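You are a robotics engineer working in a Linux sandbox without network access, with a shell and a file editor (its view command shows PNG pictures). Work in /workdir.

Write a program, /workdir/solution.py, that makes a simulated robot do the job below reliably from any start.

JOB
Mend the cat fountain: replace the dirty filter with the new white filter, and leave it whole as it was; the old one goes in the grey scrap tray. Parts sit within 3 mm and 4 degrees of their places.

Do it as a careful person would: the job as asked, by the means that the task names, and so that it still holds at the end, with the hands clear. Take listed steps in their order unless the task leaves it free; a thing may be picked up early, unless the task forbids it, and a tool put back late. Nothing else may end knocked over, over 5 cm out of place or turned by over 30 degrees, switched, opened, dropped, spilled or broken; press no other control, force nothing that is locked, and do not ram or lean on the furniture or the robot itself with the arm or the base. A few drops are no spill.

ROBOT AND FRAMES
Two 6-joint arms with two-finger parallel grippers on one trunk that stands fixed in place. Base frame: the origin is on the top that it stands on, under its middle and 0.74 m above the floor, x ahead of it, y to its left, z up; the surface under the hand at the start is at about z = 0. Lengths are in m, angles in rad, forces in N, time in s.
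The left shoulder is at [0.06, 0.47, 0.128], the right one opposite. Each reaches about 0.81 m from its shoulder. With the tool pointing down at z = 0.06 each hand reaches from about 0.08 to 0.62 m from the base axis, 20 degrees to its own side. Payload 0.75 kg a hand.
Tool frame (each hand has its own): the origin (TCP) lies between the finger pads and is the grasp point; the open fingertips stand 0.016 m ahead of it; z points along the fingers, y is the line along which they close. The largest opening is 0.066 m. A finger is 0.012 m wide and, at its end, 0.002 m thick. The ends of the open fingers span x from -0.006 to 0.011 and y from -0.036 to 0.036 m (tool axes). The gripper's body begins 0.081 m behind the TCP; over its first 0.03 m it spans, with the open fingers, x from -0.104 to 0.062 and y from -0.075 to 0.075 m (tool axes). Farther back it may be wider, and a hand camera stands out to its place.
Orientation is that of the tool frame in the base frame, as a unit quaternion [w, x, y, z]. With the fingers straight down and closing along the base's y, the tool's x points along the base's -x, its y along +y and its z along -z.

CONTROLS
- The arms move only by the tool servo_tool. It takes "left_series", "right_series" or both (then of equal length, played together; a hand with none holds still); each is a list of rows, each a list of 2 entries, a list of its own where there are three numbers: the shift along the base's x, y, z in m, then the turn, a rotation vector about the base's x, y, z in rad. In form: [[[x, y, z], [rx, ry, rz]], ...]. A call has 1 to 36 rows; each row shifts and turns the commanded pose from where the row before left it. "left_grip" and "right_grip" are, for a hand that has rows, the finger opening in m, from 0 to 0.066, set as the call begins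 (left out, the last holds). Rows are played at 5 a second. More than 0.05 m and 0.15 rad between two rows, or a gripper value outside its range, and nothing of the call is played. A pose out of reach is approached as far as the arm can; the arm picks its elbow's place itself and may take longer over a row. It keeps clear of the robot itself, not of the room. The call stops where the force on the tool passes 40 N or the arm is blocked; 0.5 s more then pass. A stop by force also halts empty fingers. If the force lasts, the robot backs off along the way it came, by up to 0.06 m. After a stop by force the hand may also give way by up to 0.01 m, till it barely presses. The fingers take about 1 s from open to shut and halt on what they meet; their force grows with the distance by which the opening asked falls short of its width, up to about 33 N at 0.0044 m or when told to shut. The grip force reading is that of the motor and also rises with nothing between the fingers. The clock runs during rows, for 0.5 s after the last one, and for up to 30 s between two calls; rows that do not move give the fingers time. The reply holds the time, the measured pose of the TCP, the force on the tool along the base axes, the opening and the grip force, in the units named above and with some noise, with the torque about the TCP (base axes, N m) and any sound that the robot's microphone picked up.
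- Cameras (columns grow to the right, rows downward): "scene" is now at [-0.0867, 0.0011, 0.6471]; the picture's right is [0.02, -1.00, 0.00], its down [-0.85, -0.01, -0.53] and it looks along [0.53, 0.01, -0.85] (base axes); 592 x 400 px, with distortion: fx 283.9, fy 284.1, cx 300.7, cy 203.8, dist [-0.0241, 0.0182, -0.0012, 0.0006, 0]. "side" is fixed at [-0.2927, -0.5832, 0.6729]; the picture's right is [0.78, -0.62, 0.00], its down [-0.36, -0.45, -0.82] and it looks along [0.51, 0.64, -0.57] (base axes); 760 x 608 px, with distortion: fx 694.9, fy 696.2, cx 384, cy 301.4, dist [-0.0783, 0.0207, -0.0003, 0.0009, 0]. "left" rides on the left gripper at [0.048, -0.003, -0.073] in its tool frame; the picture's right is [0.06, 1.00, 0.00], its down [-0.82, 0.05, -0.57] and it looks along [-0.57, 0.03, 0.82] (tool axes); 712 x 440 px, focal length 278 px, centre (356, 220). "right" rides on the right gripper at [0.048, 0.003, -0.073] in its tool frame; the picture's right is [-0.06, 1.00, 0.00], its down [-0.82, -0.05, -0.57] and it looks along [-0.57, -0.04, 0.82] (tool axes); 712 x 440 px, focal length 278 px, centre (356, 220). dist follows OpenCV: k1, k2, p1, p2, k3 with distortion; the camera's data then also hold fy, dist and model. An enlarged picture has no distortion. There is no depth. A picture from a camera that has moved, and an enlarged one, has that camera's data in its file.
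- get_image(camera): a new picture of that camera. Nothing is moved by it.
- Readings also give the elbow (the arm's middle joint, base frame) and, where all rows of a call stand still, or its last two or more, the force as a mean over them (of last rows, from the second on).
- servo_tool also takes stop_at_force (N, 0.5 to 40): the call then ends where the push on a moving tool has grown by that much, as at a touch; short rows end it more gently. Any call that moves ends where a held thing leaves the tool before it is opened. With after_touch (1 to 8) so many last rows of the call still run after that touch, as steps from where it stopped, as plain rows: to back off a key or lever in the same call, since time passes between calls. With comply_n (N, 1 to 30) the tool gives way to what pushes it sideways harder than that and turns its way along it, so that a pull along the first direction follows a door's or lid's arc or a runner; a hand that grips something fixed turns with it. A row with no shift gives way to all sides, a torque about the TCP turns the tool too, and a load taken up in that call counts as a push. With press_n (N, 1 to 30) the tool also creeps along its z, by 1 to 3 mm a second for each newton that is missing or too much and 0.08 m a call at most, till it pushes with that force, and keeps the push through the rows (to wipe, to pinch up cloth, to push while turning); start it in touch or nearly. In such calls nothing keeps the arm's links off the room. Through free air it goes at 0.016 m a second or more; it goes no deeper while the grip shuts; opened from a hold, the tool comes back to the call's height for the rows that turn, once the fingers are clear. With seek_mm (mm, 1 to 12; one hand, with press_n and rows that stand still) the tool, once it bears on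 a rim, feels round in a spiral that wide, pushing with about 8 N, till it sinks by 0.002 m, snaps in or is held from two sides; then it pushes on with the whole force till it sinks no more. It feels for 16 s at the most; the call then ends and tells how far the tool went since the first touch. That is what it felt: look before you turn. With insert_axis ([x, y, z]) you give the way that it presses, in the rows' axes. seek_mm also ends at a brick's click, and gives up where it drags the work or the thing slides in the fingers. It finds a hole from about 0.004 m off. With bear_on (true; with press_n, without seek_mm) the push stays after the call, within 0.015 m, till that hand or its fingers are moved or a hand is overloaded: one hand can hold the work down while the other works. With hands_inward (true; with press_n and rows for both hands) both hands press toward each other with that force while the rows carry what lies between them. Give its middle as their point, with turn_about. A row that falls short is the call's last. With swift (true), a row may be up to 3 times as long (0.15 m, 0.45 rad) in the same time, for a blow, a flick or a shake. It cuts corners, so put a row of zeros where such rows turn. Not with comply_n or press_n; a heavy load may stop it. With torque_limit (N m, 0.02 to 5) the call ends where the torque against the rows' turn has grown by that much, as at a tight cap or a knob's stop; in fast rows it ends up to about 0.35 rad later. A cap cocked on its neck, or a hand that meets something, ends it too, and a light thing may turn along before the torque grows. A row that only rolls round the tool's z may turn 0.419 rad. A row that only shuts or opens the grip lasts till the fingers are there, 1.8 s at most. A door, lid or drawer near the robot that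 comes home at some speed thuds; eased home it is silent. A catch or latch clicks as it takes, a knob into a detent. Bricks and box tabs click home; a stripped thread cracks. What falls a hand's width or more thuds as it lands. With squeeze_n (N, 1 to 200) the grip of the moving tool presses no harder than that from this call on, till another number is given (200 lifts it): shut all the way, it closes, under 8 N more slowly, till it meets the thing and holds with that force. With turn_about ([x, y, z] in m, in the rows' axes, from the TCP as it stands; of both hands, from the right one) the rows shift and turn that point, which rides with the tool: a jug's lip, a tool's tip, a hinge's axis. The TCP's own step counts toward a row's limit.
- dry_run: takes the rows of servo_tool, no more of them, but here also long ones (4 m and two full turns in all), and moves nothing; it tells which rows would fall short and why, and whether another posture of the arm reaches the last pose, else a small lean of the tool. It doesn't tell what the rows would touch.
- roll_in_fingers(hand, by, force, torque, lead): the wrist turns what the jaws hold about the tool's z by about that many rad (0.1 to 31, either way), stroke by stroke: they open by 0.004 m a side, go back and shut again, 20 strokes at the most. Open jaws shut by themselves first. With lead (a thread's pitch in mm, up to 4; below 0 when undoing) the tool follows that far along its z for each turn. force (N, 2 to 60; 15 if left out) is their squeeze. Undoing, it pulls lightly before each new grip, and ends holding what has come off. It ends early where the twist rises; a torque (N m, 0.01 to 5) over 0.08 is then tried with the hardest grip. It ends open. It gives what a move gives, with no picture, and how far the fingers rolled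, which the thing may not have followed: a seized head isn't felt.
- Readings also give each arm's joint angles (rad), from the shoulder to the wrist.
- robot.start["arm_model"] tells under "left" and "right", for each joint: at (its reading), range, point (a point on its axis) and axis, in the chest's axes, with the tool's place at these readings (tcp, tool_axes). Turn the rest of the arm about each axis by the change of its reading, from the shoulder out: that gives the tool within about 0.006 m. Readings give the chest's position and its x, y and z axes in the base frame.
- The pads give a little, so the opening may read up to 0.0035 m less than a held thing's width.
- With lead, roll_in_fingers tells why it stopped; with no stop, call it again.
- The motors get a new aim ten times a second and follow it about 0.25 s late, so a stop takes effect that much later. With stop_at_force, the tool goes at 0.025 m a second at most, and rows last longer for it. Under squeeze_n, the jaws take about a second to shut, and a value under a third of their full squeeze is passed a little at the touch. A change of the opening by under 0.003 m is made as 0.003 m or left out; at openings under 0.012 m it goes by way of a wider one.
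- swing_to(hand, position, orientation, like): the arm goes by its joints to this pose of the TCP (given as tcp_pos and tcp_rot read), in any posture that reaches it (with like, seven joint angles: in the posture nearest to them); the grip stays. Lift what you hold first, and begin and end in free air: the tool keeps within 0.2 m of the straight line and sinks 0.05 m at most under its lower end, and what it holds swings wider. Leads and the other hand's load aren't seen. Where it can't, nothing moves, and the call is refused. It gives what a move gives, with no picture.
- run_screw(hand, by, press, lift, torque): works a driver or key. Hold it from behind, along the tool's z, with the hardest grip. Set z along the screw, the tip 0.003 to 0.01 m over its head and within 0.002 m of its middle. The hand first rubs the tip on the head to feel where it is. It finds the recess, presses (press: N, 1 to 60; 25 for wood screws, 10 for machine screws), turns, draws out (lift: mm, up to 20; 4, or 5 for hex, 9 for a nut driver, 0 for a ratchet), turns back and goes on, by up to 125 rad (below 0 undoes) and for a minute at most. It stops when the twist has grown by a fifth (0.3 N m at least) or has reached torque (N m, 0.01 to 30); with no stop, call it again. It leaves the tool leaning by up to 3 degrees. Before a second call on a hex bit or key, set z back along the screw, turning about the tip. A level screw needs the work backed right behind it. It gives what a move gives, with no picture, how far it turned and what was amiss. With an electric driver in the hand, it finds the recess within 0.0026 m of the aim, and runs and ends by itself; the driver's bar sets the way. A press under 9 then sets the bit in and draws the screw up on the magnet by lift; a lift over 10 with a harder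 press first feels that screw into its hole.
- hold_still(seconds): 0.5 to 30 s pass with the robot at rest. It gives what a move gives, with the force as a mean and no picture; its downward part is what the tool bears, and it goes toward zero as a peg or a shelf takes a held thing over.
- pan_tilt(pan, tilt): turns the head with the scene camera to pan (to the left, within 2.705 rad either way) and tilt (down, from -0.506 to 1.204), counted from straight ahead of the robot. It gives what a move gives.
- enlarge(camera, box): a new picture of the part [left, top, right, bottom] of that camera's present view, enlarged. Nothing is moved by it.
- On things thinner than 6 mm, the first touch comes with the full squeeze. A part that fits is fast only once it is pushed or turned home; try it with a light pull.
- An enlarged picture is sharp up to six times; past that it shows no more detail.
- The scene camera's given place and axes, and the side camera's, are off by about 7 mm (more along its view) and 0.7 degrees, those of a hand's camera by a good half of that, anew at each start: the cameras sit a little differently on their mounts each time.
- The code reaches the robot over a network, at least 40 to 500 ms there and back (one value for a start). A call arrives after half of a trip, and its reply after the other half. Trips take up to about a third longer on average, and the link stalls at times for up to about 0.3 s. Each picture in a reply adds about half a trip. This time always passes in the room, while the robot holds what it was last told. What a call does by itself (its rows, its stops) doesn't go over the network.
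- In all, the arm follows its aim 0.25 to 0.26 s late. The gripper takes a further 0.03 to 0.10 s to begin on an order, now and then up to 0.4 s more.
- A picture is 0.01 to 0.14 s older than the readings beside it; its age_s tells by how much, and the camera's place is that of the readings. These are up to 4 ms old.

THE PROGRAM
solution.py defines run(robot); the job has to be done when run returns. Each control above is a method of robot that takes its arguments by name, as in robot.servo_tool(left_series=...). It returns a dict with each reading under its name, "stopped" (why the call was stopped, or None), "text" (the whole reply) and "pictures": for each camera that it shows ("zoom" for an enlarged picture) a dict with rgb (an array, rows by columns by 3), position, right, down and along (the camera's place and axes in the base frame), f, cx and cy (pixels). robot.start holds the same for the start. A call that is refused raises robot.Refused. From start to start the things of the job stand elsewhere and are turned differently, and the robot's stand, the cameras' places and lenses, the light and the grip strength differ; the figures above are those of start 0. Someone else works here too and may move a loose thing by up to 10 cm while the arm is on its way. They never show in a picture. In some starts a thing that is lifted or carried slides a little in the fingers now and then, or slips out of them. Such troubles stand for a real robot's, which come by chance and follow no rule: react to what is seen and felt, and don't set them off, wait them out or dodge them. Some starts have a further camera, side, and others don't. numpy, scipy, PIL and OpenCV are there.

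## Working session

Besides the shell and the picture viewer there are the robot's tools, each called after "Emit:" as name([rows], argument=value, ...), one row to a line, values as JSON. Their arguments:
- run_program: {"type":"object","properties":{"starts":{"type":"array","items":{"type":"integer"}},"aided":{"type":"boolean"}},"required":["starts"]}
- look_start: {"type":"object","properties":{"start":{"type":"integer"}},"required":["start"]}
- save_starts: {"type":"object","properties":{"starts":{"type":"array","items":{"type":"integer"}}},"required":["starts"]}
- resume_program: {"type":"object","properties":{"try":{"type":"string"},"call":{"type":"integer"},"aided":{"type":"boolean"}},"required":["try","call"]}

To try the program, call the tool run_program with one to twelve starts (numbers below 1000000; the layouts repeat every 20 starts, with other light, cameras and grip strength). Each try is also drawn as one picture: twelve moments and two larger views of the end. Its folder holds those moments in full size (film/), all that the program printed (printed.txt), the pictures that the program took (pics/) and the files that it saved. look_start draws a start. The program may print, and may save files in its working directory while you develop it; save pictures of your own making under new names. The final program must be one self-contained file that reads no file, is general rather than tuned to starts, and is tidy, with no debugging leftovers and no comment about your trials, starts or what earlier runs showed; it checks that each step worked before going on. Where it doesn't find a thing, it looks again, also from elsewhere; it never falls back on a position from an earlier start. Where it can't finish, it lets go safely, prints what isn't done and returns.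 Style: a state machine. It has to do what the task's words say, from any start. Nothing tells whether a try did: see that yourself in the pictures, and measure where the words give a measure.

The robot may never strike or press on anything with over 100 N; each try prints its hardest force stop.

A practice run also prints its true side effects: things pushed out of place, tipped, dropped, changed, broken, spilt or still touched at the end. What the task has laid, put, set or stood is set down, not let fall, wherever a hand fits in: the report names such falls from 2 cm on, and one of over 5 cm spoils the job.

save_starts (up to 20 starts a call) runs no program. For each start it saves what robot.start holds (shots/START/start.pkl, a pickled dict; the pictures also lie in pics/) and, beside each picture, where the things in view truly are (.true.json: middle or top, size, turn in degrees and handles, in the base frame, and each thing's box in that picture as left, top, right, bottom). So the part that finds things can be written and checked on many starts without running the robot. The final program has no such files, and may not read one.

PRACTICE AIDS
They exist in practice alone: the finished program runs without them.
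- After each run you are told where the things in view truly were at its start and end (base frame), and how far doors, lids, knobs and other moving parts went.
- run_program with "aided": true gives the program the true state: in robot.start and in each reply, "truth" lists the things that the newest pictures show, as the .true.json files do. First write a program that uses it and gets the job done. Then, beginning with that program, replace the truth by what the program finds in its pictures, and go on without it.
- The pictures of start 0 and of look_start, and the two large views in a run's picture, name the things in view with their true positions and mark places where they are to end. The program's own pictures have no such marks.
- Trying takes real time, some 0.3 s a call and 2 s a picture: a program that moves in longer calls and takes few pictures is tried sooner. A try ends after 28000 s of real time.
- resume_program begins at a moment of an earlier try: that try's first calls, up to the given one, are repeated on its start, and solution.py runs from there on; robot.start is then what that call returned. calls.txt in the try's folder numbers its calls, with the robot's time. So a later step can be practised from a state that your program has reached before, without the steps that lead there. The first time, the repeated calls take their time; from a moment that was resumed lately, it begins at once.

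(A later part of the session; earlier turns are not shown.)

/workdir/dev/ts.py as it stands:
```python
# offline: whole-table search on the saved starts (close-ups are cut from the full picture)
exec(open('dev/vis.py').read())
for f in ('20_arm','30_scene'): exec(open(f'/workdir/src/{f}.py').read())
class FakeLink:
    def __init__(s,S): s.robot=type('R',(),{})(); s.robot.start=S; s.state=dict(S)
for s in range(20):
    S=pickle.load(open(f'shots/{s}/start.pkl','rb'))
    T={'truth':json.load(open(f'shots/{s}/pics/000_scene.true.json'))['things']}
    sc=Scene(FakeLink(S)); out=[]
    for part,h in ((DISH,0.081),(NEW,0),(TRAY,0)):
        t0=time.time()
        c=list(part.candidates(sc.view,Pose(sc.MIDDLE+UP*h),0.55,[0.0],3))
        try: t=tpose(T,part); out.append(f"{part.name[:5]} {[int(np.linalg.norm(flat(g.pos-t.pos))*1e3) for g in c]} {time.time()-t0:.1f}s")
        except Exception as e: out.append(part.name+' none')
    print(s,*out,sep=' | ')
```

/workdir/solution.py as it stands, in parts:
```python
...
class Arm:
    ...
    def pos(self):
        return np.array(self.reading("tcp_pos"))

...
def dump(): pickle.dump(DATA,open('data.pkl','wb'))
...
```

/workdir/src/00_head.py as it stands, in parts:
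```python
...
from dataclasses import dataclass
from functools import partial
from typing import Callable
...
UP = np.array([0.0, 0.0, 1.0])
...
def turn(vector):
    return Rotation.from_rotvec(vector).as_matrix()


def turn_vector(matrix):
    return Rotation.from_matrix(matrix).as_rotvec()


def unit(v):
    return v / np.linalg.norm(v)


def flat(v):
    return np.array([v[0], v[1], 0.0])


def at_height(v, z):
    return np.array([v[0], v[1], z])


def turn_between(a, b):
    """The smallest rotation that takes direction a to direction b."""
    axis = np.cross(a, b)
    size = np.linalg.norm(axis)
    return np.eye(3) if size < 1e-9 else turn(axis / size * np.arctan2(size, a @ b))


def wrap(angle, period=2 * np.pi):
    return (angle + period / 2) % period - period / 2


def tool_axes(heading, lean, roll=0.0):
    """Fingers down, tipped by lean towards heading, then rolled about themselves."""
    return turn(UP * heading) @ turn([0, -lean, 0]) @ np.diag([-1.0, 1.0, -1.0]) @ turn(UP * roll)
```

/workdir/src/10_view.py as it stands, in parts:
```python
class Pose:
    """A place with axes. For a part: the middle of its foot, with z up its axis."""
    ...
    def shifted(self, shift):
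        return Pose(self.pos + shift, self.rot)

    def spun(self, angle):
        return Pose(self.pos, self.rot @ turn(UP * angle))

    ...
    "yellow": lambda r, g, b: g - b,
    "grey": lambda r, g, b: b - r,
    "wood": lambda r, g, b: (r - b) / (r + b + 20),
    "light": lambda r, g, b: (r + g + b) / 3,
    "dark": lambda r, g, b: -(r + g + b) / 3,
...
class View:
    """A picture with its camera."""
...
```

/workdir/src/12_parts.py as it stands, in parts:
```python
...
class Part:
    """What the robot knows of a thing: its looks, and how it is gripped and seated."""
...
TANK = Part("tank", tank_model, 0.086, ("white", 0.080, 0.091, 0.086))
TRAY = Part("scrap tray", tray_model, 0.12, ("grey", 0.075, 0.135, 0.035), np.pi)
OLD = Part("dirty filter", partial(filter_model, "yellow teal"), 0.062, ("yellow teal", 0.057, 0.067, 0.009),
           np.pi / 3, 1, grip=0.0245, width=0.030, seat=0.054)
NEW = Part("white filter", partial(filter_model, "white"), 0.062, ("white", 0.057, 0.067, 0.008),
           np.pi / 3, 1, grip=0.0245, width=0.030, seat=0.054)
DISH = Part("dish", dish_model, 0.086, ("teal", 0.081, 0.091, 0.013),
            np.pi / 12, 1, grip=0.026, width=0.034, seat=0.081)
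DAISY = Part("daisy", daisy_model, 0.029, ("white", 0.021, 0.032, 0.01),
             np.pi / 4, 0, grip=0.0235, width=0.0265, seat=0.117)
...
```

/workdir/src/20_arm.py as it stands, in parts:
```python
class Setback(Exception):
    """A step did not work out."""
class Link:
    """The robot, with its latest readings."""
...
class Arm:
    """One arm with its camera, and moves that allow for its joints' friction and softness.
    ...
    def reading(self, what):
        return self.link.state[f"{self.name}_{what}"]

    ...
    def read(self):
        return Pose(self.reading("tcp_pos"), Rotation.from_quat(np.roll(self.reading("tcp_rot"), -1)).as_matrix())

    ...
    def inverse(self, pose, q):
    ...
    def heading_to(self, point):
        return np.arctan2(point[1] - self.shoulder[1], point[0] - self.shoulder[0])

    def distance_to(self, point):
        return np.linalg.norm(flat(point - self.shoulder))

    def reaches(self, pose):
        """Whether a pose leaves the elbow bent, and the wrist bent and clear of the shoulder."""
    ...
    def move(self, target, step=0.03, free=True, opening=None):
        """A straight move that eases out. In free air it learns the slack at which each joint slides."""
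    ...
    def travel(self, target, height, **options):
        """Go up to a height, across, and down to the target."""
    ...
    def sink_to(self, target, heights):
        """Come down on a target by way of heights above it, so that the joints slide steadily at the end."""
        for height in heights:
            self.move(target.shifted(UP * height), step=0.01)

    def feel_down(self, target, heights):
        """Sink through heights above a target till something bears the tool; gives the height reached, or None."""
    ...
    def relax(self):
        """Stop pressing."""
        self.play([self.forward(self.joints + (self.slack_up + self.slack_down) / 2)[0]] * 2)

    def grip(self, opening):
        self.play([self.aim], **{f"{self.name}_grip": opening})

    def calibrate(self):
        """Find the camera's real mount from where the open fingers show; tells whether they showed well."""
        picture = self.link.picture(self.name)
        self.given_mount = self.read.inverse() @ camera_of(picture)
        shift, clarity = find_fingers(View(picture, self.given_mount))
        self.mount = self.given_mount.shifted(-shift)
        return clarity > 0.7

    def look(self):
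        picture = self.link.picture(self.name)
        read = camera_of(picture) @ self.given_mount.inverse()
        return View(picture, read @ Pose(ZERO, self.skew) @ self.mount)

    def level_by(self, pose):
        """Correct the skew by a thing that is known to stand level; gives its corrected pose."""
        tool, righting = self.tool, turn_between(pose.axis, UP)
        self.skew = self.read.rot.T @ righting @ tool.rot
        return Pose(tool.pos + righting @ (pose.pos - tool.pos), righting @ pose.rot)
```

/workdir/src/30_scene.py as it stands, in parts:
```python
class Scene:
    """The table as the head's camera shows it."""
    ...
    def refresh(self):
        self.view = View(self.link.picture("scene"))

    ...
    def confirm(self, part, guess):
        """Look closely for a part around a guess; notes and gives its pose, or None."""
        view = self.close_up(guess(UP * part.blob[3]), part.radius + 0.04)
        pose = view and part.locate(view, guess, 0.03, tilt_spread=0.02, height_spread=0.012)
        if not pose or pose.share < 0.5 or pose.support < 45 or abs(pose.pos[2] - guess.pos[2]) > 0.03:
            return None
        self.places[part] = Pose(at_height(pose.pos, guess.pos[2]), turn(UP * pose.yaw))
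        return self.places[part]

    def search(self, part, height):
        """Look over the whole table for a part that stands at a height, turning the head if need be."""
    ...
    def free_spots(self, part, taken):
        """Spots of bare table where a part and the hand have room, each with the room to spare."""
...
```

```bash
cd /workdir; python3 - <<'E'
import re
p='src/10_view.py'; s=open(p).read()
s=s.replace('''    "grey": lambda r, g, b: b - r,
''','''    "grey": lambda r, g, b: b - r,
    "slate": lambda r, g, b: -(r + 2 * np.abs(g - r)) / 4,
''')
open(p,'w').write(s)
p='src/12_parts.py'; s=open(p).read()
s=s.replace('("grey", 0.075, 0.135, 0.035)','("slate", 0.075, 0.135, 0.035)')
open(p,'w').write(s)
p='src/30_scene.py'; s=open(p).read()
s=s.replace('''        self.places[part] = Pose(at_height(pose.pos, guess.pos[2]), turn(UP * pose.yaw))
''','''        ray = pose(UP * part.blob[3]) - view.camera.pos
        self.places[part] = Pose(pose.pos + ray * (guess.pos[2] - pose.pos[2]) / ray[2], turn(UP * pose.yaw))
''')
open(p,'w').write(s)
p='src/00_head.py'; s=open(p).read()
s=s.replace("from functools","from enum import Enum, auto\nfrom functools")
open(p,'w').write(s)
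E
python3 dev/ts.py | cut -d'|' -f1,4 | paste - - 
cat > src/40_job.py <<'E'


class State(Enum):
    SURVEY = auto()   # arms aside; find the things on the table
    CHOOSE = auto()   # settle which part moves next, where to, and by which hand
    SIGHT = auto()    # see the part's goal from the hand, before the part hides it
    TAKE = auto()     # grip the part
    UNCLIP = auto()   # pull the daisy off while the other hand holds the dish down
    LIFT = auto()     # raise the part clear
    PARK = auto()     # set it down on a free spot
    SCRAP = auto()    # set it down in the tray
    FIT = auto()      # lower it over the stem
    PRESS = auto()    # press the daisy till it clicks
    RELEASE = auto()  # let go of the fitted part and see that it sits
    INSPECT = auto()  # arms aside; see that all is in place
    RECOVER = auto()  # get clear after a step that did not work
    DONE = auto()
    FAILED = auto()


class Job:
    """The state machine. Each state is the method of its name, and gives the state that follows."""

    WHOLE = [NEW, DISH, DAISY]
    GRIP_POINT = np.array([0.002, 0.0, 0.008])
    LEANS = np.radians([15, 22, 30, 38])
    OPEN = 0.066
    TRAVEL_HEIGHT, CARRY_HEIGHT, STEM_HEIGHT = 0.22, 0.145, 0.127
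    DISH_FLOOR, TRAY_FLOOR = 0.011, 0.004
    MOST_SETBACKS = 12

    def __init__(self, robot):
        self.link = Link(robot)
        self.scene = Scene(self.link)
        self.arms = [Arm(self.link, "left"), Arm(self.link, "right")]
        self.stack, self.clipped, self.scrapped = [OLD, DISH, DAISY], True, False
        self.yaws = {}                 # how the parts were turned in the fountain
        self.part = self.hand = self.lean = self.errand = None
        self.goal = self.goal_skew = self.goal_in_scene = None
        self.grasp = None              # the held part's pose in the tool's axes
        self.setbacks = 0

    def run(self):
        state = State.SURVEY
        while state not in (State.DONE, State.FAILED):
            try:
                state = getattr(self, state.name.lower())()
            except (Setback, self.link.robot.Refused) as setback:
                print(f"{state.name}: {setback}")
                self.setbacks += 1
                state = State.RECOVER if self.setbacks <= self.MOST_SETBACKS else State.FAILED
        print(state.name)

    # Where things are, and how the hands get there

    @property
    def landmark(self):
        """What shows the fountain's place best."""
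        return DISH if DISH in self.stack else TANK

    @property
    def helper(self):
        return self.arms[self.hand is self.arms[0]]

    def place_of(self, thing):
        if thing in self.stack:
            return self.scene.places[TANK].shifted(UP * thing.seat)
        return self.scene.places[thing]

    def find(self, thing):
        """Bring a thing's place up to date with the head's camera."""
        known = self.scene.places.get(TANK if thing in self.stack else thing)
        height = thing.seat if thing in self.stack else 0.0
        place = known and self.scene.confirm(thing, Pose(at_height(known.pos, height), known.rot))
        place = place or self.scene.search(thing, height)
        if not place:
            raise Setback(f"the {thing.name} is not to be seen")
        if thing in self.stack:
            self.scene.places[TANK] = Pose(flat(place.pos))
        return place

    def grip_pose(self, place, heading, lean):
        rot = turn_between(UP, place.axis) @ tool_axes(heading, lean)
        return Pose(place(UP * self.part.grip) - rot @ self.GRIP_POINT, rot)

    def works_at(self, arm, point, lean, swerve=0.0):
        """Whether an arm can lift and lower the part at a point."""
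        heading = arm.heading_to(point) + swerve
        return all(arm.reaches(self.grip_pose(Pose(at_height(point, height)), heading, lean))
                   for height in (point[2], self.CARRY_HEIGHT + 0.01))

    def hand_for(self, *points):
        """The arm that works at all these points with the least lean, and that lean."""
        arms = sorted(self.arms, key=lambda arm: max(map(arm.distance_to, points)))
        return next(((arm, lean) for lean in self.LEANS for arm in arms
                     if all(self.works_at(arm, point, lean) for point in points)), None)

    def rest(self, arm):
        pose = Pose(at_height(arm.shoulder + [0.25, 0, 0], 0.25), tool_axes(0, self.LEANS[0]))
        if np.linalg.norm(arm.tool.pos - pose.pos) > 0.03:
            arm.travel(pose, max(self.TRAVEL_HEIGHT, arm.tool.pos[2]), opening=self.OPEN)

    def parking_spot(self, onward):
        """A free spot that the hand reaches, and from which some hand gets the part to a point onward."""
        self.scene.refresh()
        taken = [(thing, place) for thing, place in self.scene.places.items()
                 if thing is not self.part and thing not in self.stack]
        if self.part is DAISY and DISH in self.stack:
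            taken.append((DISH, self.best_spot(DISH, taken, onward)))
        return self.best_spot(self.part, taken, onward)

    def best_spot(self, part, taken, onward):
        spots, room = self.scene.free_spots(part, taken)
        tank = self.scene.places[TANK].pos
        costs = np.linalg.norm(spots - tank, axis=1) + 0.5 * spots[:, 0] - 4 * np.minimum(room, 0.04)
        for spot in spots[np.argsort(costs)]:
            if (self.hand.distance_to(spot) > 0.24 and self.works_at(self.hand, spot, self.lean)
                    and self.hand_for(spot, onward)):
                return Pose(spot)
        raise Setback(f"there is no free spot for the {part.name}")

    # Seeing from the hand

    def see(self, arm, thing, guess, distance):
        """A standing thing's pose near a guess. The wide ones also show how the hand really leans."""
        place = thing.locate(arm.look(), guess, distance)
        if place.share < 0.6 or place.support < 30:
            raise Setback(f"the {thing.name} is not where it was")
        return arm.level_by(place) if thing.radius > 0.05 else place

    def home_in(self, thing, hover_for):
        """Find a thing from afar, then from the pose that hover_for gives for its place, till both agree."""
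        arm, place = self.hand, self.place_of(thing)
        hover = hover_for(place)
        back = unit(flat(hover.axis)) * np.clip(arm.distance_to(hover.pos) - 0.22, 0, 0.06)
        arm.travel(hover.shifted(0.045 * UP - back), self.TRAVEL_HEIGHT, opening=self.OPEN)
        place = self.see(arm, thing, place, 0.07)
        for _ in range(4):
            arm.move(hover_for(place))
            place = self.see(arm, thing, place, 0.015)
            hover = hover_for(place)
            if np.linalg.norm(hover.pos - arm.tool.pos) < 0.006 and hover.axis @ arm.tool.axis > np.cos(0.04):
                return place
        raise Setback(f"the hand does not settle over the {thing.name}")

    @property
    def holding(self):
        return abs(self.hand.reading("opening") - self.part.width + 0.002) < 0.005

    def see_grasp(self):
        """See how the part lies in the fingers; gives its pose."""
        if not self.holding:
            raise Setback(f"the {self.part.name} is not in the fingers")
        tool = self.hand.tool
        pose = self.part.locate(self.hand.look(), tool @ self.grasp, 0.012, tilt_spread=0.15, height_spread=0.008)
        if pose.share < 0.5 or pose.support < 25:
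            raise Setback(f"the {self.part.name} does not show in the fingers")
        self.grasp = tool.inverse() @ pose
        return pose

    def tool_for(self, point):
        """The tool's pose that stands the held part upright on a point, with the hand heading away from its shoulder."""
        rot = tool_axes(self.hand.heading_to(point), self.lean) @ self.grasp.rot
        return Pose(point, turn_between(rot[:, 2], UP) @ rot) @ self.grasp.inverse()

    def carry_to(self, point):
        self.hand.move(self.tool_for(at_height(point, self.CARRY_HEIGHT + self.goal_floor)), step=0.02)

    def set_down(self, point):
        """Lower the held part till the surface at a point bears it, and let go; gives where it stands."""
        arm = self.hand
        arm.move(self.tool_for(point + 0.05 * UP), step=0.02)
        self.see_grasp()
        target = self.tool_for(point)
        arm.sink_to(target, [0.04, 0.03])
        reached = arm.feel_down(target, np.arange(0.026, -0.03, -0.004))
        if reached is None or reached > 0.02:
            raise Setback(f"the {self.part.name} finds no footing")
        place = arm.tool @ self.grasp
        self.let_go()
        return Pose(place.pos, turn(UP * place.yaw))

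    def let_go(self):
        arm = self.hand
        arm.relax()
        arm.grip(self.part.width + 0.022)
        self.grasp = None
        arm.move(arm.tool.shifted(0.04 * UP), step=0.01)
        arm.grip(self.OPEN)

    # The states

    def survey(self):
        for arm in self.arms:
            self.rest(arm)
            if not arm.mount and not arm.calibrate():
                raise Setback(f"the {arm.name} camera does not show its fingers")
        self.find(self.landmark)
        for thing in (NEW, TRAY, DISH, DAISY, OLD):
            if thing not in self.stack and not (thing is OLD and self.scrapped):
                self.find(thing)
        return State.CHOOSE

    def choose(self):
        if self.stack == self.WHOLE:
            return State.INSPECT
        if OLD in self.stack:
            self.part = self.stack[-1]
        else:
            self.part = self.WHOLE[len(self.stack)] if self.scrapped else OLD
        self.errand = State.SCRAP if self.part is OLD else State.PARK if self.part in self.stack else State.FIT
        start = self.place_of(self.part).pos
        end = self.place_of(TRAY).pos if self.part is OLD else at_height(self.place_of(TANK).pos, self.part.seat)
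        choice = self.hand_for(start, end)
        if not choice:
            self.errand, choice = State.PARK, self.hand_for(start)
        if not choice:
            raise Setback(f"the {self.part.name} is out of reach")
        self.hand, self.lean = choice
        self.rest(self.helper)
        if self.errand is not State.PARK:
            return State.SIGHT
        self.rest(self.hand)
        self.goal, self.goal_floor = self.parking_spot(end), 0.0
        return State.TAKE

    def sight(self):
        arm = self.hand
        thing = TRAY if self.errand is State.SCRAP else self.landmark
        self.goal_in_scene = self.find(thing)

        def hover_for(place):
            foot = place.pos + UP * (0.1 if thing is TRAY else self.STEM_HEIGHT + 0.012 - thing.seat)
            return self.grip_pose(Pose(foot), arm.heading_to(foot), self.lean)

        place = self.home_in(thing, hover_for)
        self.goal = place.shifted(UP * (self.TRAY_FLOOR if thing is TRAY else self.part.seat - thing.seat))
        self.goal_floor = place.pos[2] - thing.seat
        self.goal_skew = arm.skew
        return State.TAKE

    def take(self):
        arm, part = self.hand, self.part
        stacked = part in self.stack
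        thing = self.landmark if stacked else part
        if not stacked:
            self.find(part)

        def target_for(place):
            if stacked:
                place = Pose(place.pos + UP * (part.seat - thing.seat))
            swerve = 0.0
            if self.errand is State.FIT:
                turned = arm.heading_to(self.goal.pos) - arm.heading_to(place.pos)
                swerve = wrap(place.yaw + turned - self.yaws[part.seat], part.period)
            if not self.works_at(arm, place.pos, self.lean, swerve):
                swerve = 0.0
            return self.grip_pose(place, arm.heading_to(place.pos) + swerve, self.lean)

        rise = 0.065 if stacked and part is OLD else 0.035
        place = self.home_in(thing, lambda place: target_for(place).shifted(UP * rise))
        target = target_for(place)
        arm.grip(part.width + 0.022)
        arm.sink_to(target, np.arange(rise - 0.01, 0.012, -0.01))
        if arm.feel_down(target, [0.008, 0.003, 0.0]) is not None:
            raise Setback(f"something is in the way over the {part.name}")
        arm.grip(0.0)
        self.grasp = target.inverse() @ place.shifted(UP * (part.seat - thing.seat) * stacked)
        if stacked and part is DAISY and self.clipped:
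            self.yaws[part.seat] = self.see_grasp().yaw
            return State.UNCLIP
        return State.LIFT

    def unclip(self):
        arm, helper = self.hand, self.helper
        floor = (arm.tool @ self.grasp).pos + UP * (DISH.seat + self.DISH_FLOOR - DAISY.seat)

        def thumb(swerve):
            rot = tool_axes(helper.heading_to(floor) + helper.side * swerve, np.radians(45), -helper.side * np.pi / 2)
            return Pose(floor - 0.047 * unit(flat(rot[:, 2])) - 0.016 * rot[:, 2], rot)

        target = next(filter(helper.reaches, map(thumb, np.radians([0, 8, 16, 24, 32]))), None)
        if not target:
            raise Setback("the other hand cannot reach the dish")
        back = unit(flat(target.axis))
        standoff = target.shifted(0.1 * UP - 0.1 * back)
        helper.move(standoff, opening=0.0)
        helper.move(target.shifted(0.035 * UP - 0.01 * back), step=0.02)
        helper.sink_to(target, [0.026, 0.02])
        if helper.feel_down(target, np.arange(0.016, -0.025, -0.004)) is None:
            raise Setback("the other hand misses the dish")
        for _ in range(8):
            if helper.reading("force")[2] < 20:
                helper.push(-4 * UP)
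        start = arm.tool
        for _ in range(16):
            arm.push(3 * UP, upright=0.5)
            if arm.tool.pos[2] > start.pos[2] + 0.004 and arm.reading("force")[2] > -10:
                break
        else:
            raise Setback("the daisy does not come off")
        self.clipped = False
        arm.move(start.shifted(0.025 * UP), step=0.008, free=False)
        helper.relax()
        helper.move(target.shifted(0.035 * UP - 0.01 * back), step=0.01)
        helper.move(standoff)
        self.rest(helper)
        return State.LIFT

    def lift(self):
        arm, part = self.hand, self.part
        foot = (arm.tool @ self.grasp).pos
        arm.move(arm.tool.shifted(UP * max(self.CARRY_HEIGHT + self.goal_floor - foot[2], 0.005)), step=0.012)
        pose = self.see_grasp()
        if part in self.stack:
            self.stack.remove(part)
            self.yaws.setdefault(part.seat, pose.yaw)
        return self.errand

    def park(self):
        self.carry_to(self.goal.pos)
        place = self.set_down(self.goal.pos)
        place = self.see(self.hand, self.part, place, 0.02)
        self.scene.places[self.part] = Pose(flat(place.pos), place.rot)
        return State.CHOOSE

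    def scrap(self):
        self.carry_to(self.goal.pos)
        point = self.goal.pos + self.find(TRAY).pos - self.goal_in_scene.pos
        self.hand.skew = self.goal_skew
        self.carry_to(point)
        place = self.set_down(point)
        self.see(self.hand, OLD, place, 0.02)
        self.scrapped = True
        return State.CHOOSE

    def fit(self):
        arm, part = self.hand, self.part
        arm.skew = self.goal_skew
        self.carry_to(self.goal.pos)
        self.see_grasp()
        now = self.scene.confirm(self.landmark, self.goal_in_scene)
        print("fountain shift", now and (now.pos - self.goal_in_scene.pos))
        seat = self.tool_for(self.goal.pos) @ self.grasp
        target = seat.spun(np.clip(wrap(self.yaws[part.seat] - seat.yaw, part.period), -0.12, 0.12)) @ self.grasp.inverse()
        tip = self.STEM_HEIGHT - part.seat
        arm.sink_to(target, tip + np.array([0.016, 0.012, 0.008, 0.005]))
        heights = np.r_[np.arange(tip + 0.001, max(tip - 0.02, 0.008), -0.004), np.arange(tip - 0.025, 0.012, -0.008),
                        np.arange(0.008, -0.016, -0.003)]
        reached = arm.feel_down(target, heights)
        if reached is None or reached > 0.006:
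            raise Setback(f"the {part.name} does not go down to its seat")
        return State.PRESS if part is DAISY else State.RELEASE

    def press(self):
        arm = self.hand
        for _ in range(14):
            if "snap" in str(arm.push(-3 * UP).get("heard")):
                self.clipped = True
                return State.RELEASE
            if arm.reading("force")[2] > 35:
                break
        raise Setback("the daisy does not click")

    def release(self):
        place = self.hand.tool @ self.grasp
        self.let_go()
        self.stack.append(self.part)
        self.see(self.hand, self.part, place, 0.01)
        return State.CHOOSE

    def inspect(self):
        for arm in self.arms:
            self.rest(arm)
        return State.DONE

    def recover(self):
        return State.FAILED


def run(robot):
    Job(robot).run()
E
cat > dev/wrap.py <<'E'


# ---------------- development wrapper ----------------
import pickle, time, traceback
np.set_printoptions(precision=4, suppress=True, linewidth=220)
TN = {'dish': 'teal dish', 'tank': 'fountain tank', 'daisy': 'daisy spout', 'dirty filter': 'dirty filter', 'white filter': 'white filter', 'scrap tray': 'grey scrap tray'}
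G = dict(link=None, calls=0, pics=0, fits=[], truth={})
def mm(v): return '(' + ' '.join(f'{x*1e3:.1f}' for x in v) + ')'
def tpos(part):
    t = G['truth'].get(TN[part.name])
    return None if t is None else np.array([*t['centre'][:2], t['centre'][2] - t['size'][2] / 2])
def tdesc(*parts):
    out = []
    for p in parts:
        t = G['truth'].get(TN[p.name])
        if t: out.append(f"{p.name[:5]} {mm(tpos(p))} y{t['yaw']:.0f} t{t['tilt']}")
    return ' | '.join(out)
_call = Link.call
def call(self, control, **a):
    r = _call(self, control, **a); G['calls'] += 1; G['pics'] += bool(r.get('pictures'))
    for t in r.get('truth') or []:
        if 'centre' in t: G['truth'][t['name']] = t
    if r.get('heard'): print(f"    #{G['calls']} heard", r['heard'])
    if r.get('stopped'): print(f"    #{G['calls']} STOPPED", r['stopped'])
    return r
Link.call = call
_pic = Link.picture
_init = View.__init__
def vinit(self, picture, camera=None):
    _init(self, picture, camera); self.picture = picture
View.__init__ = vinit
_loc = Part.locate
def locate(self, view, guess, distance, **k):
    t0 = time.process_time(); p = _loc(self, view, guess, distance, **k); t = tpos(self)
    cam = 'scene' if view.camera.pos[2] > 0.55 else 'hand'
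    print(f"    #{G['calls']} fit{len(G['fits'])} {cam} {self.name[:5]} d{distance} sh {p.share:.2f} n {p.support} at {mm(p.pos)} yaw {np.degrees(p.yaw):.0f} tilt {np.degrees(p.tilt):.1f} vsguess {mm(p.pos-guess.pos)}" + (f" err {mm(p.pos-t)}" if t is not None else '') + f" {time.process_time()-t0:.1f}s")
    pic = dict(view.picture); pic['rgb'] = cv2.imencode('.png', pic['rgb'])[1]
    G['fits'].append(dict(part=self.name, pic=pic, cam=(view.camera.pos, view.camera.rot), guess=(guess.pos, guess.rot), distance=distance, k=k, pose=(p.pos, p.rot), share=p.share, support=p.support, truth=dict(G['truth']), call=G['calls']))
    return p
Part.locate = locate
_feel = Arm.feel_down
def feel(self, target, heights):
    r = _feel(self, target, heights)
    print(f"    #{G['calls']} feel {self.name} reached {r if r is None else round(r*1e3,1)} off {mm(self.tool.pos-target.pos)} F {self.reading('force')} {tdesc(G['job'].part, TANK)}")
    return r
Arm.feel_down = feel
_sink = Arm.sink_to
def sink(self, target, heights):
    _sink(self, target, heights)
    print(f"    #{G['calls']} sunk {self.name} off {mm(self.tool.pos-target.pos-UP*heights[-1])} ang {np.degrees(turn_vector(self.tool.rot@target.rot.T)).round(1)} {tdesc(G['job'].part, TANK)}")
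Arm.sink_to = sink
_push = Arm.push
def push(self, force, **k):
    r = _push(self, force, **k)
    print(f"      push {self.name} {mm(self.tool.pos)} F {self.reading('force')} {tdesc(DAISY, TANK)}")
    return r
Arm.push = push
_cal = Arm.calibrate
def cal(self):
    r = _cal(self); print('    calibrate', self.name, r, self.mount and mm(self.mount.pos - self.given_mount.pos)); return r
Arm.calibrate = cal
for _s in State:
    if hasattr(Job, _s.name.lower()):
        def _w(f, name):
            def g(self):
                G['job'] = self
                print(f"[{self.link.state['time_s']:.0f}s #{G['calls']}] {name} {self.part and self.part.name} {self.hand and self.hand.name} lean {self.lean and round(np.degrees(self.lean))} open {self.hand and self.hand.reading('opening')} {tdesc(self.part) if self.part else ''}")
                return f(self)
            return g
        setattr(Job, _s.name.lower(), _w(getattr(Job, _s.name.lower()), _s.name))
_run = run
def run(robot):
    for t in robot.start.get('truth') or []:
        if 'centre' in t: G['truth'][t['name']] = t
    try: _run(robot)
    except Exception: print(traceback.format_exc())
    print('calls', G['calls'], 'pics', G['pics'], 'cpu', time.process_time()); print(tdesc(TANK, NEW, DISH, DAISY, OLD, TRAY))
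    pickle.dump(G['fits'], open('fits.pkl', 'wb'))
E
cat > build.sh <<'E'
#!/bin/bash
cd /workdir
cat src/00_head.py src/10_view.py src/12_parts.py src/20_arm.py src/30_scene.py src/40_job.py > solution.py
[ "$1" = final ] || cat dev/wrap.py >> solution.py
python3 -c "import solution" && wc -l solution.py
E
chmod +x build.sh; ./build.sh
```

```text
0 | scrap [20, 62, 610] 0.3s	1 | scrap [6, 45, 50] 0.4s
2 | scrap [10, 471, 31] 0.4s	3 | scrap [10, 706, 711] 0.4s
4 | scrap [7, 466, 49] 0.4s	5 | scrap [6, 464, 40] 0.4s
6 | scrap [14, 28, 43] 0.4s	7 | scrap [12, 703, 715] 0.3s
8 | scrap [17, 48, 29] 0.4s	9 | scrap [10, 573, 640] 0.4s
10 | scrap [9, 784, 301] 0.4s	11 | scrap [2, 41, 479] 0.3s
12 | scrap [637, 658, 22] 0.3s	13 | scrap [8, 476, 49] 0.4s
14 | scrap [23, 21, 694] 0.4s	15 | scrap [21, 325, 773] 0.4s
16 | scrap [17, 262, 292] 0.4s	17 | scrap [20, 476, 28] 0.4s
18 | scrap [8, 470, 472] 0.3s	19 | scrap [4, 44, 779] 0.4s
1130 solution.py
```

Emit:
run_program(starts=[0], aided=true)

```text
start 0: the program ran to its end; ended at 575 s after 314 calls; force stops 0; side effects: none; picture: runs/016_start0/film.png
truly, at the start (base frame, m): fountain tank middle [0.243, 0.066, 0.064], turned -91.0 degrees; white filter middle [0.285, 0.265, 0.016], turned -62.0 degrees; teal dish middle [0.243, 0.066, 0.098], turned -91.0 degrees; daisy spout middle [0.243, 0.066, 0.131], turned -91.0 degrees; scrap top [0.286, -0.25, 0.004], turned -90.0 degrees; grey scrap tray middle [0.286, -0.25, 0.018], turned -90.0 degrees; leaflet middle [0.536, 0.062, 0.133], turned -91.0 degrees
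truly, at the end (base frame, m): fountain tank middle [0.243, 0.066, 0.064], turned -91.0 degrees; white filter middle [0.243, 0.065, 0.069], turned -89.0 degrees; teal dish middle [0.243, 0.065, 0.098], turned -88.0 degrees; daisy spout middle [0.243, 0.066, 0.131], turned -90.0 degrees; dirty filter middle [0.284, -0.248, 0.02], turned -114.0 degrees; scrap top [0.286, -0.25, 0.004], turned -90.0 degrees; grey scrap tray middle [0.286, -0.25, 0.018], turned -90.0 degrees
ean 15 open 0.0255 daisy (147.0 -96.0 0.0) y-106 t0
    #287 fit54 hand daisy d0.012 sh 0.73 n 45 at (150.2 -92.9 140.6) yaw -18 tilt 0.8 vsguess (-0.8 0.6 0.3) err (3.2 4.1 -0.4) 0.3s
[525s #287] FIT daisy left lean 15 open 0.0255 daisy (147.0 -97.0 141.0) y-106 t0
    #289 fit55 hand daisy d0.012 sh 0.72 n 48 at (246.6 65.8 156.1) yaw -4 tilt 1.9 vsguess (0.3 -0.0 0.4) err (1.6 3.8 -0.9) 0.3s
    #290 fit56 scene dish d0.03 sh 0.91 n 232 at (246.5 76.6 69.2) yaw 2 tilt 0.4 vsguess (6.9 1.6 -11.8) err (3.5 11.6 -11.8) 0.0s
fountain shift [-0.  0.  0.]
    #294 sunk left off (-0.6 1.2 -2.2) ang [-0.1  0.1  0.2] daisy (243.0 66.0 129.0) y-90 t0 | tank (243.0 66.0 0.5) y-91 t0
    #299 feel left reached 1.9 off (-0.2 0.7 1.9) F [-2.0, 4.4, 14.9] daisy (243.0 65.0 118.0) y-90 t1 | tank (243.0 66.0 0.5) y-91 t0
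[547s #299] PRESS daisy left lean 15 open 0.0255 daisy (243.0 65.0 118.0) y-90 t1
      push left (245.2 69.0 148.4) F [-2.4, 4.7, 16.1] daisy (243.0 65.0 118.0) y-90 t1 | tank (243.0 66.0 0.5) y-91 t0
      push left (245.1 69.0 148.3) F [-1.8, 4.2, 16.8] daisy (243.0 65.0 118.0) y-90 t0 | tank (243.0 66.0 0.5) y-91 t0
      push left (245.1 69.1 148.3) F [0.1, 1.8, 20.2] daisy (243.0 65.0 118.0) y-90 t0 | tank (243.0 66.0 0.5) y-91 t0
      push left (245.1 69.1 148.3) F [-0.4, 2.1, 21.5] daisy (243.0 65.0 118.0) y-90 t0 | tank (243.0 66.0 0.5) y-91 t0
      push left (245.0 69.1 148.0) F [0.0, 2.2, 25.0] daisy (243.0 65.0 118.0) y-90 t0 | tank (243.0 66.0 0.5) y-91 t0
      push left (245.0 69.1 148.0) F [-2.1, 5.2, 24.0] daisy (243.0 65.0 118.0) y-90 t0 | tank (243.0 66.0 0.5) y-91 t0
      push left (245.0 69.1 148.0) F [-0.7, 3.8, 25.6] daisy (243.0 65.0 118.0) y-90 t0 | tank (243.0 66.0 0.5) y-91 t0
    #307 heard snap
      push left (244.8 69.6 147.3) F [0.3, 2.7, 33.4] daisy (243.0 66.0 117.0) y-90 t0 | tank (243.0 66.0 0.5) y-91 t0
[560s #307] RELEASE daisy left lean 15 open 0.0255 daisy (243.0 66.0 117.0) y-90 t0
    #312 fit57 hand daisy d0.01 sh 0.98 n 82 at (244.2 69.7 116.9) yaw -2 tilt 0.3 vsguess (-0.3 0.2 0.7) err (1.2 3.7 -0.1) 0.0s
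[567s #312] CHOOSE daisy left lean 15 open 0.066 daisy (243.0 66.0 117.0) y-90 t0
[567s #312] INSPECT daisy left lean 15 open 0.066 daisy (243.0 66.0 117.0) y-90 t0
DONE
calls 314 pics 65 cpu 11.670120273
tank (243.0 66.0 0.5) y-91 t0 | white (243.0 65.0 53.5) y-89 t0 | dish (243.0 65.0 81.0) y-88 t0 | daisy (243.0 66.0 117.0) y-90 t0 | dirty (284.0 -248.0 4.5) y-114 t0 | scrap (286.0 -250.0 0.5) y-90 t0
```

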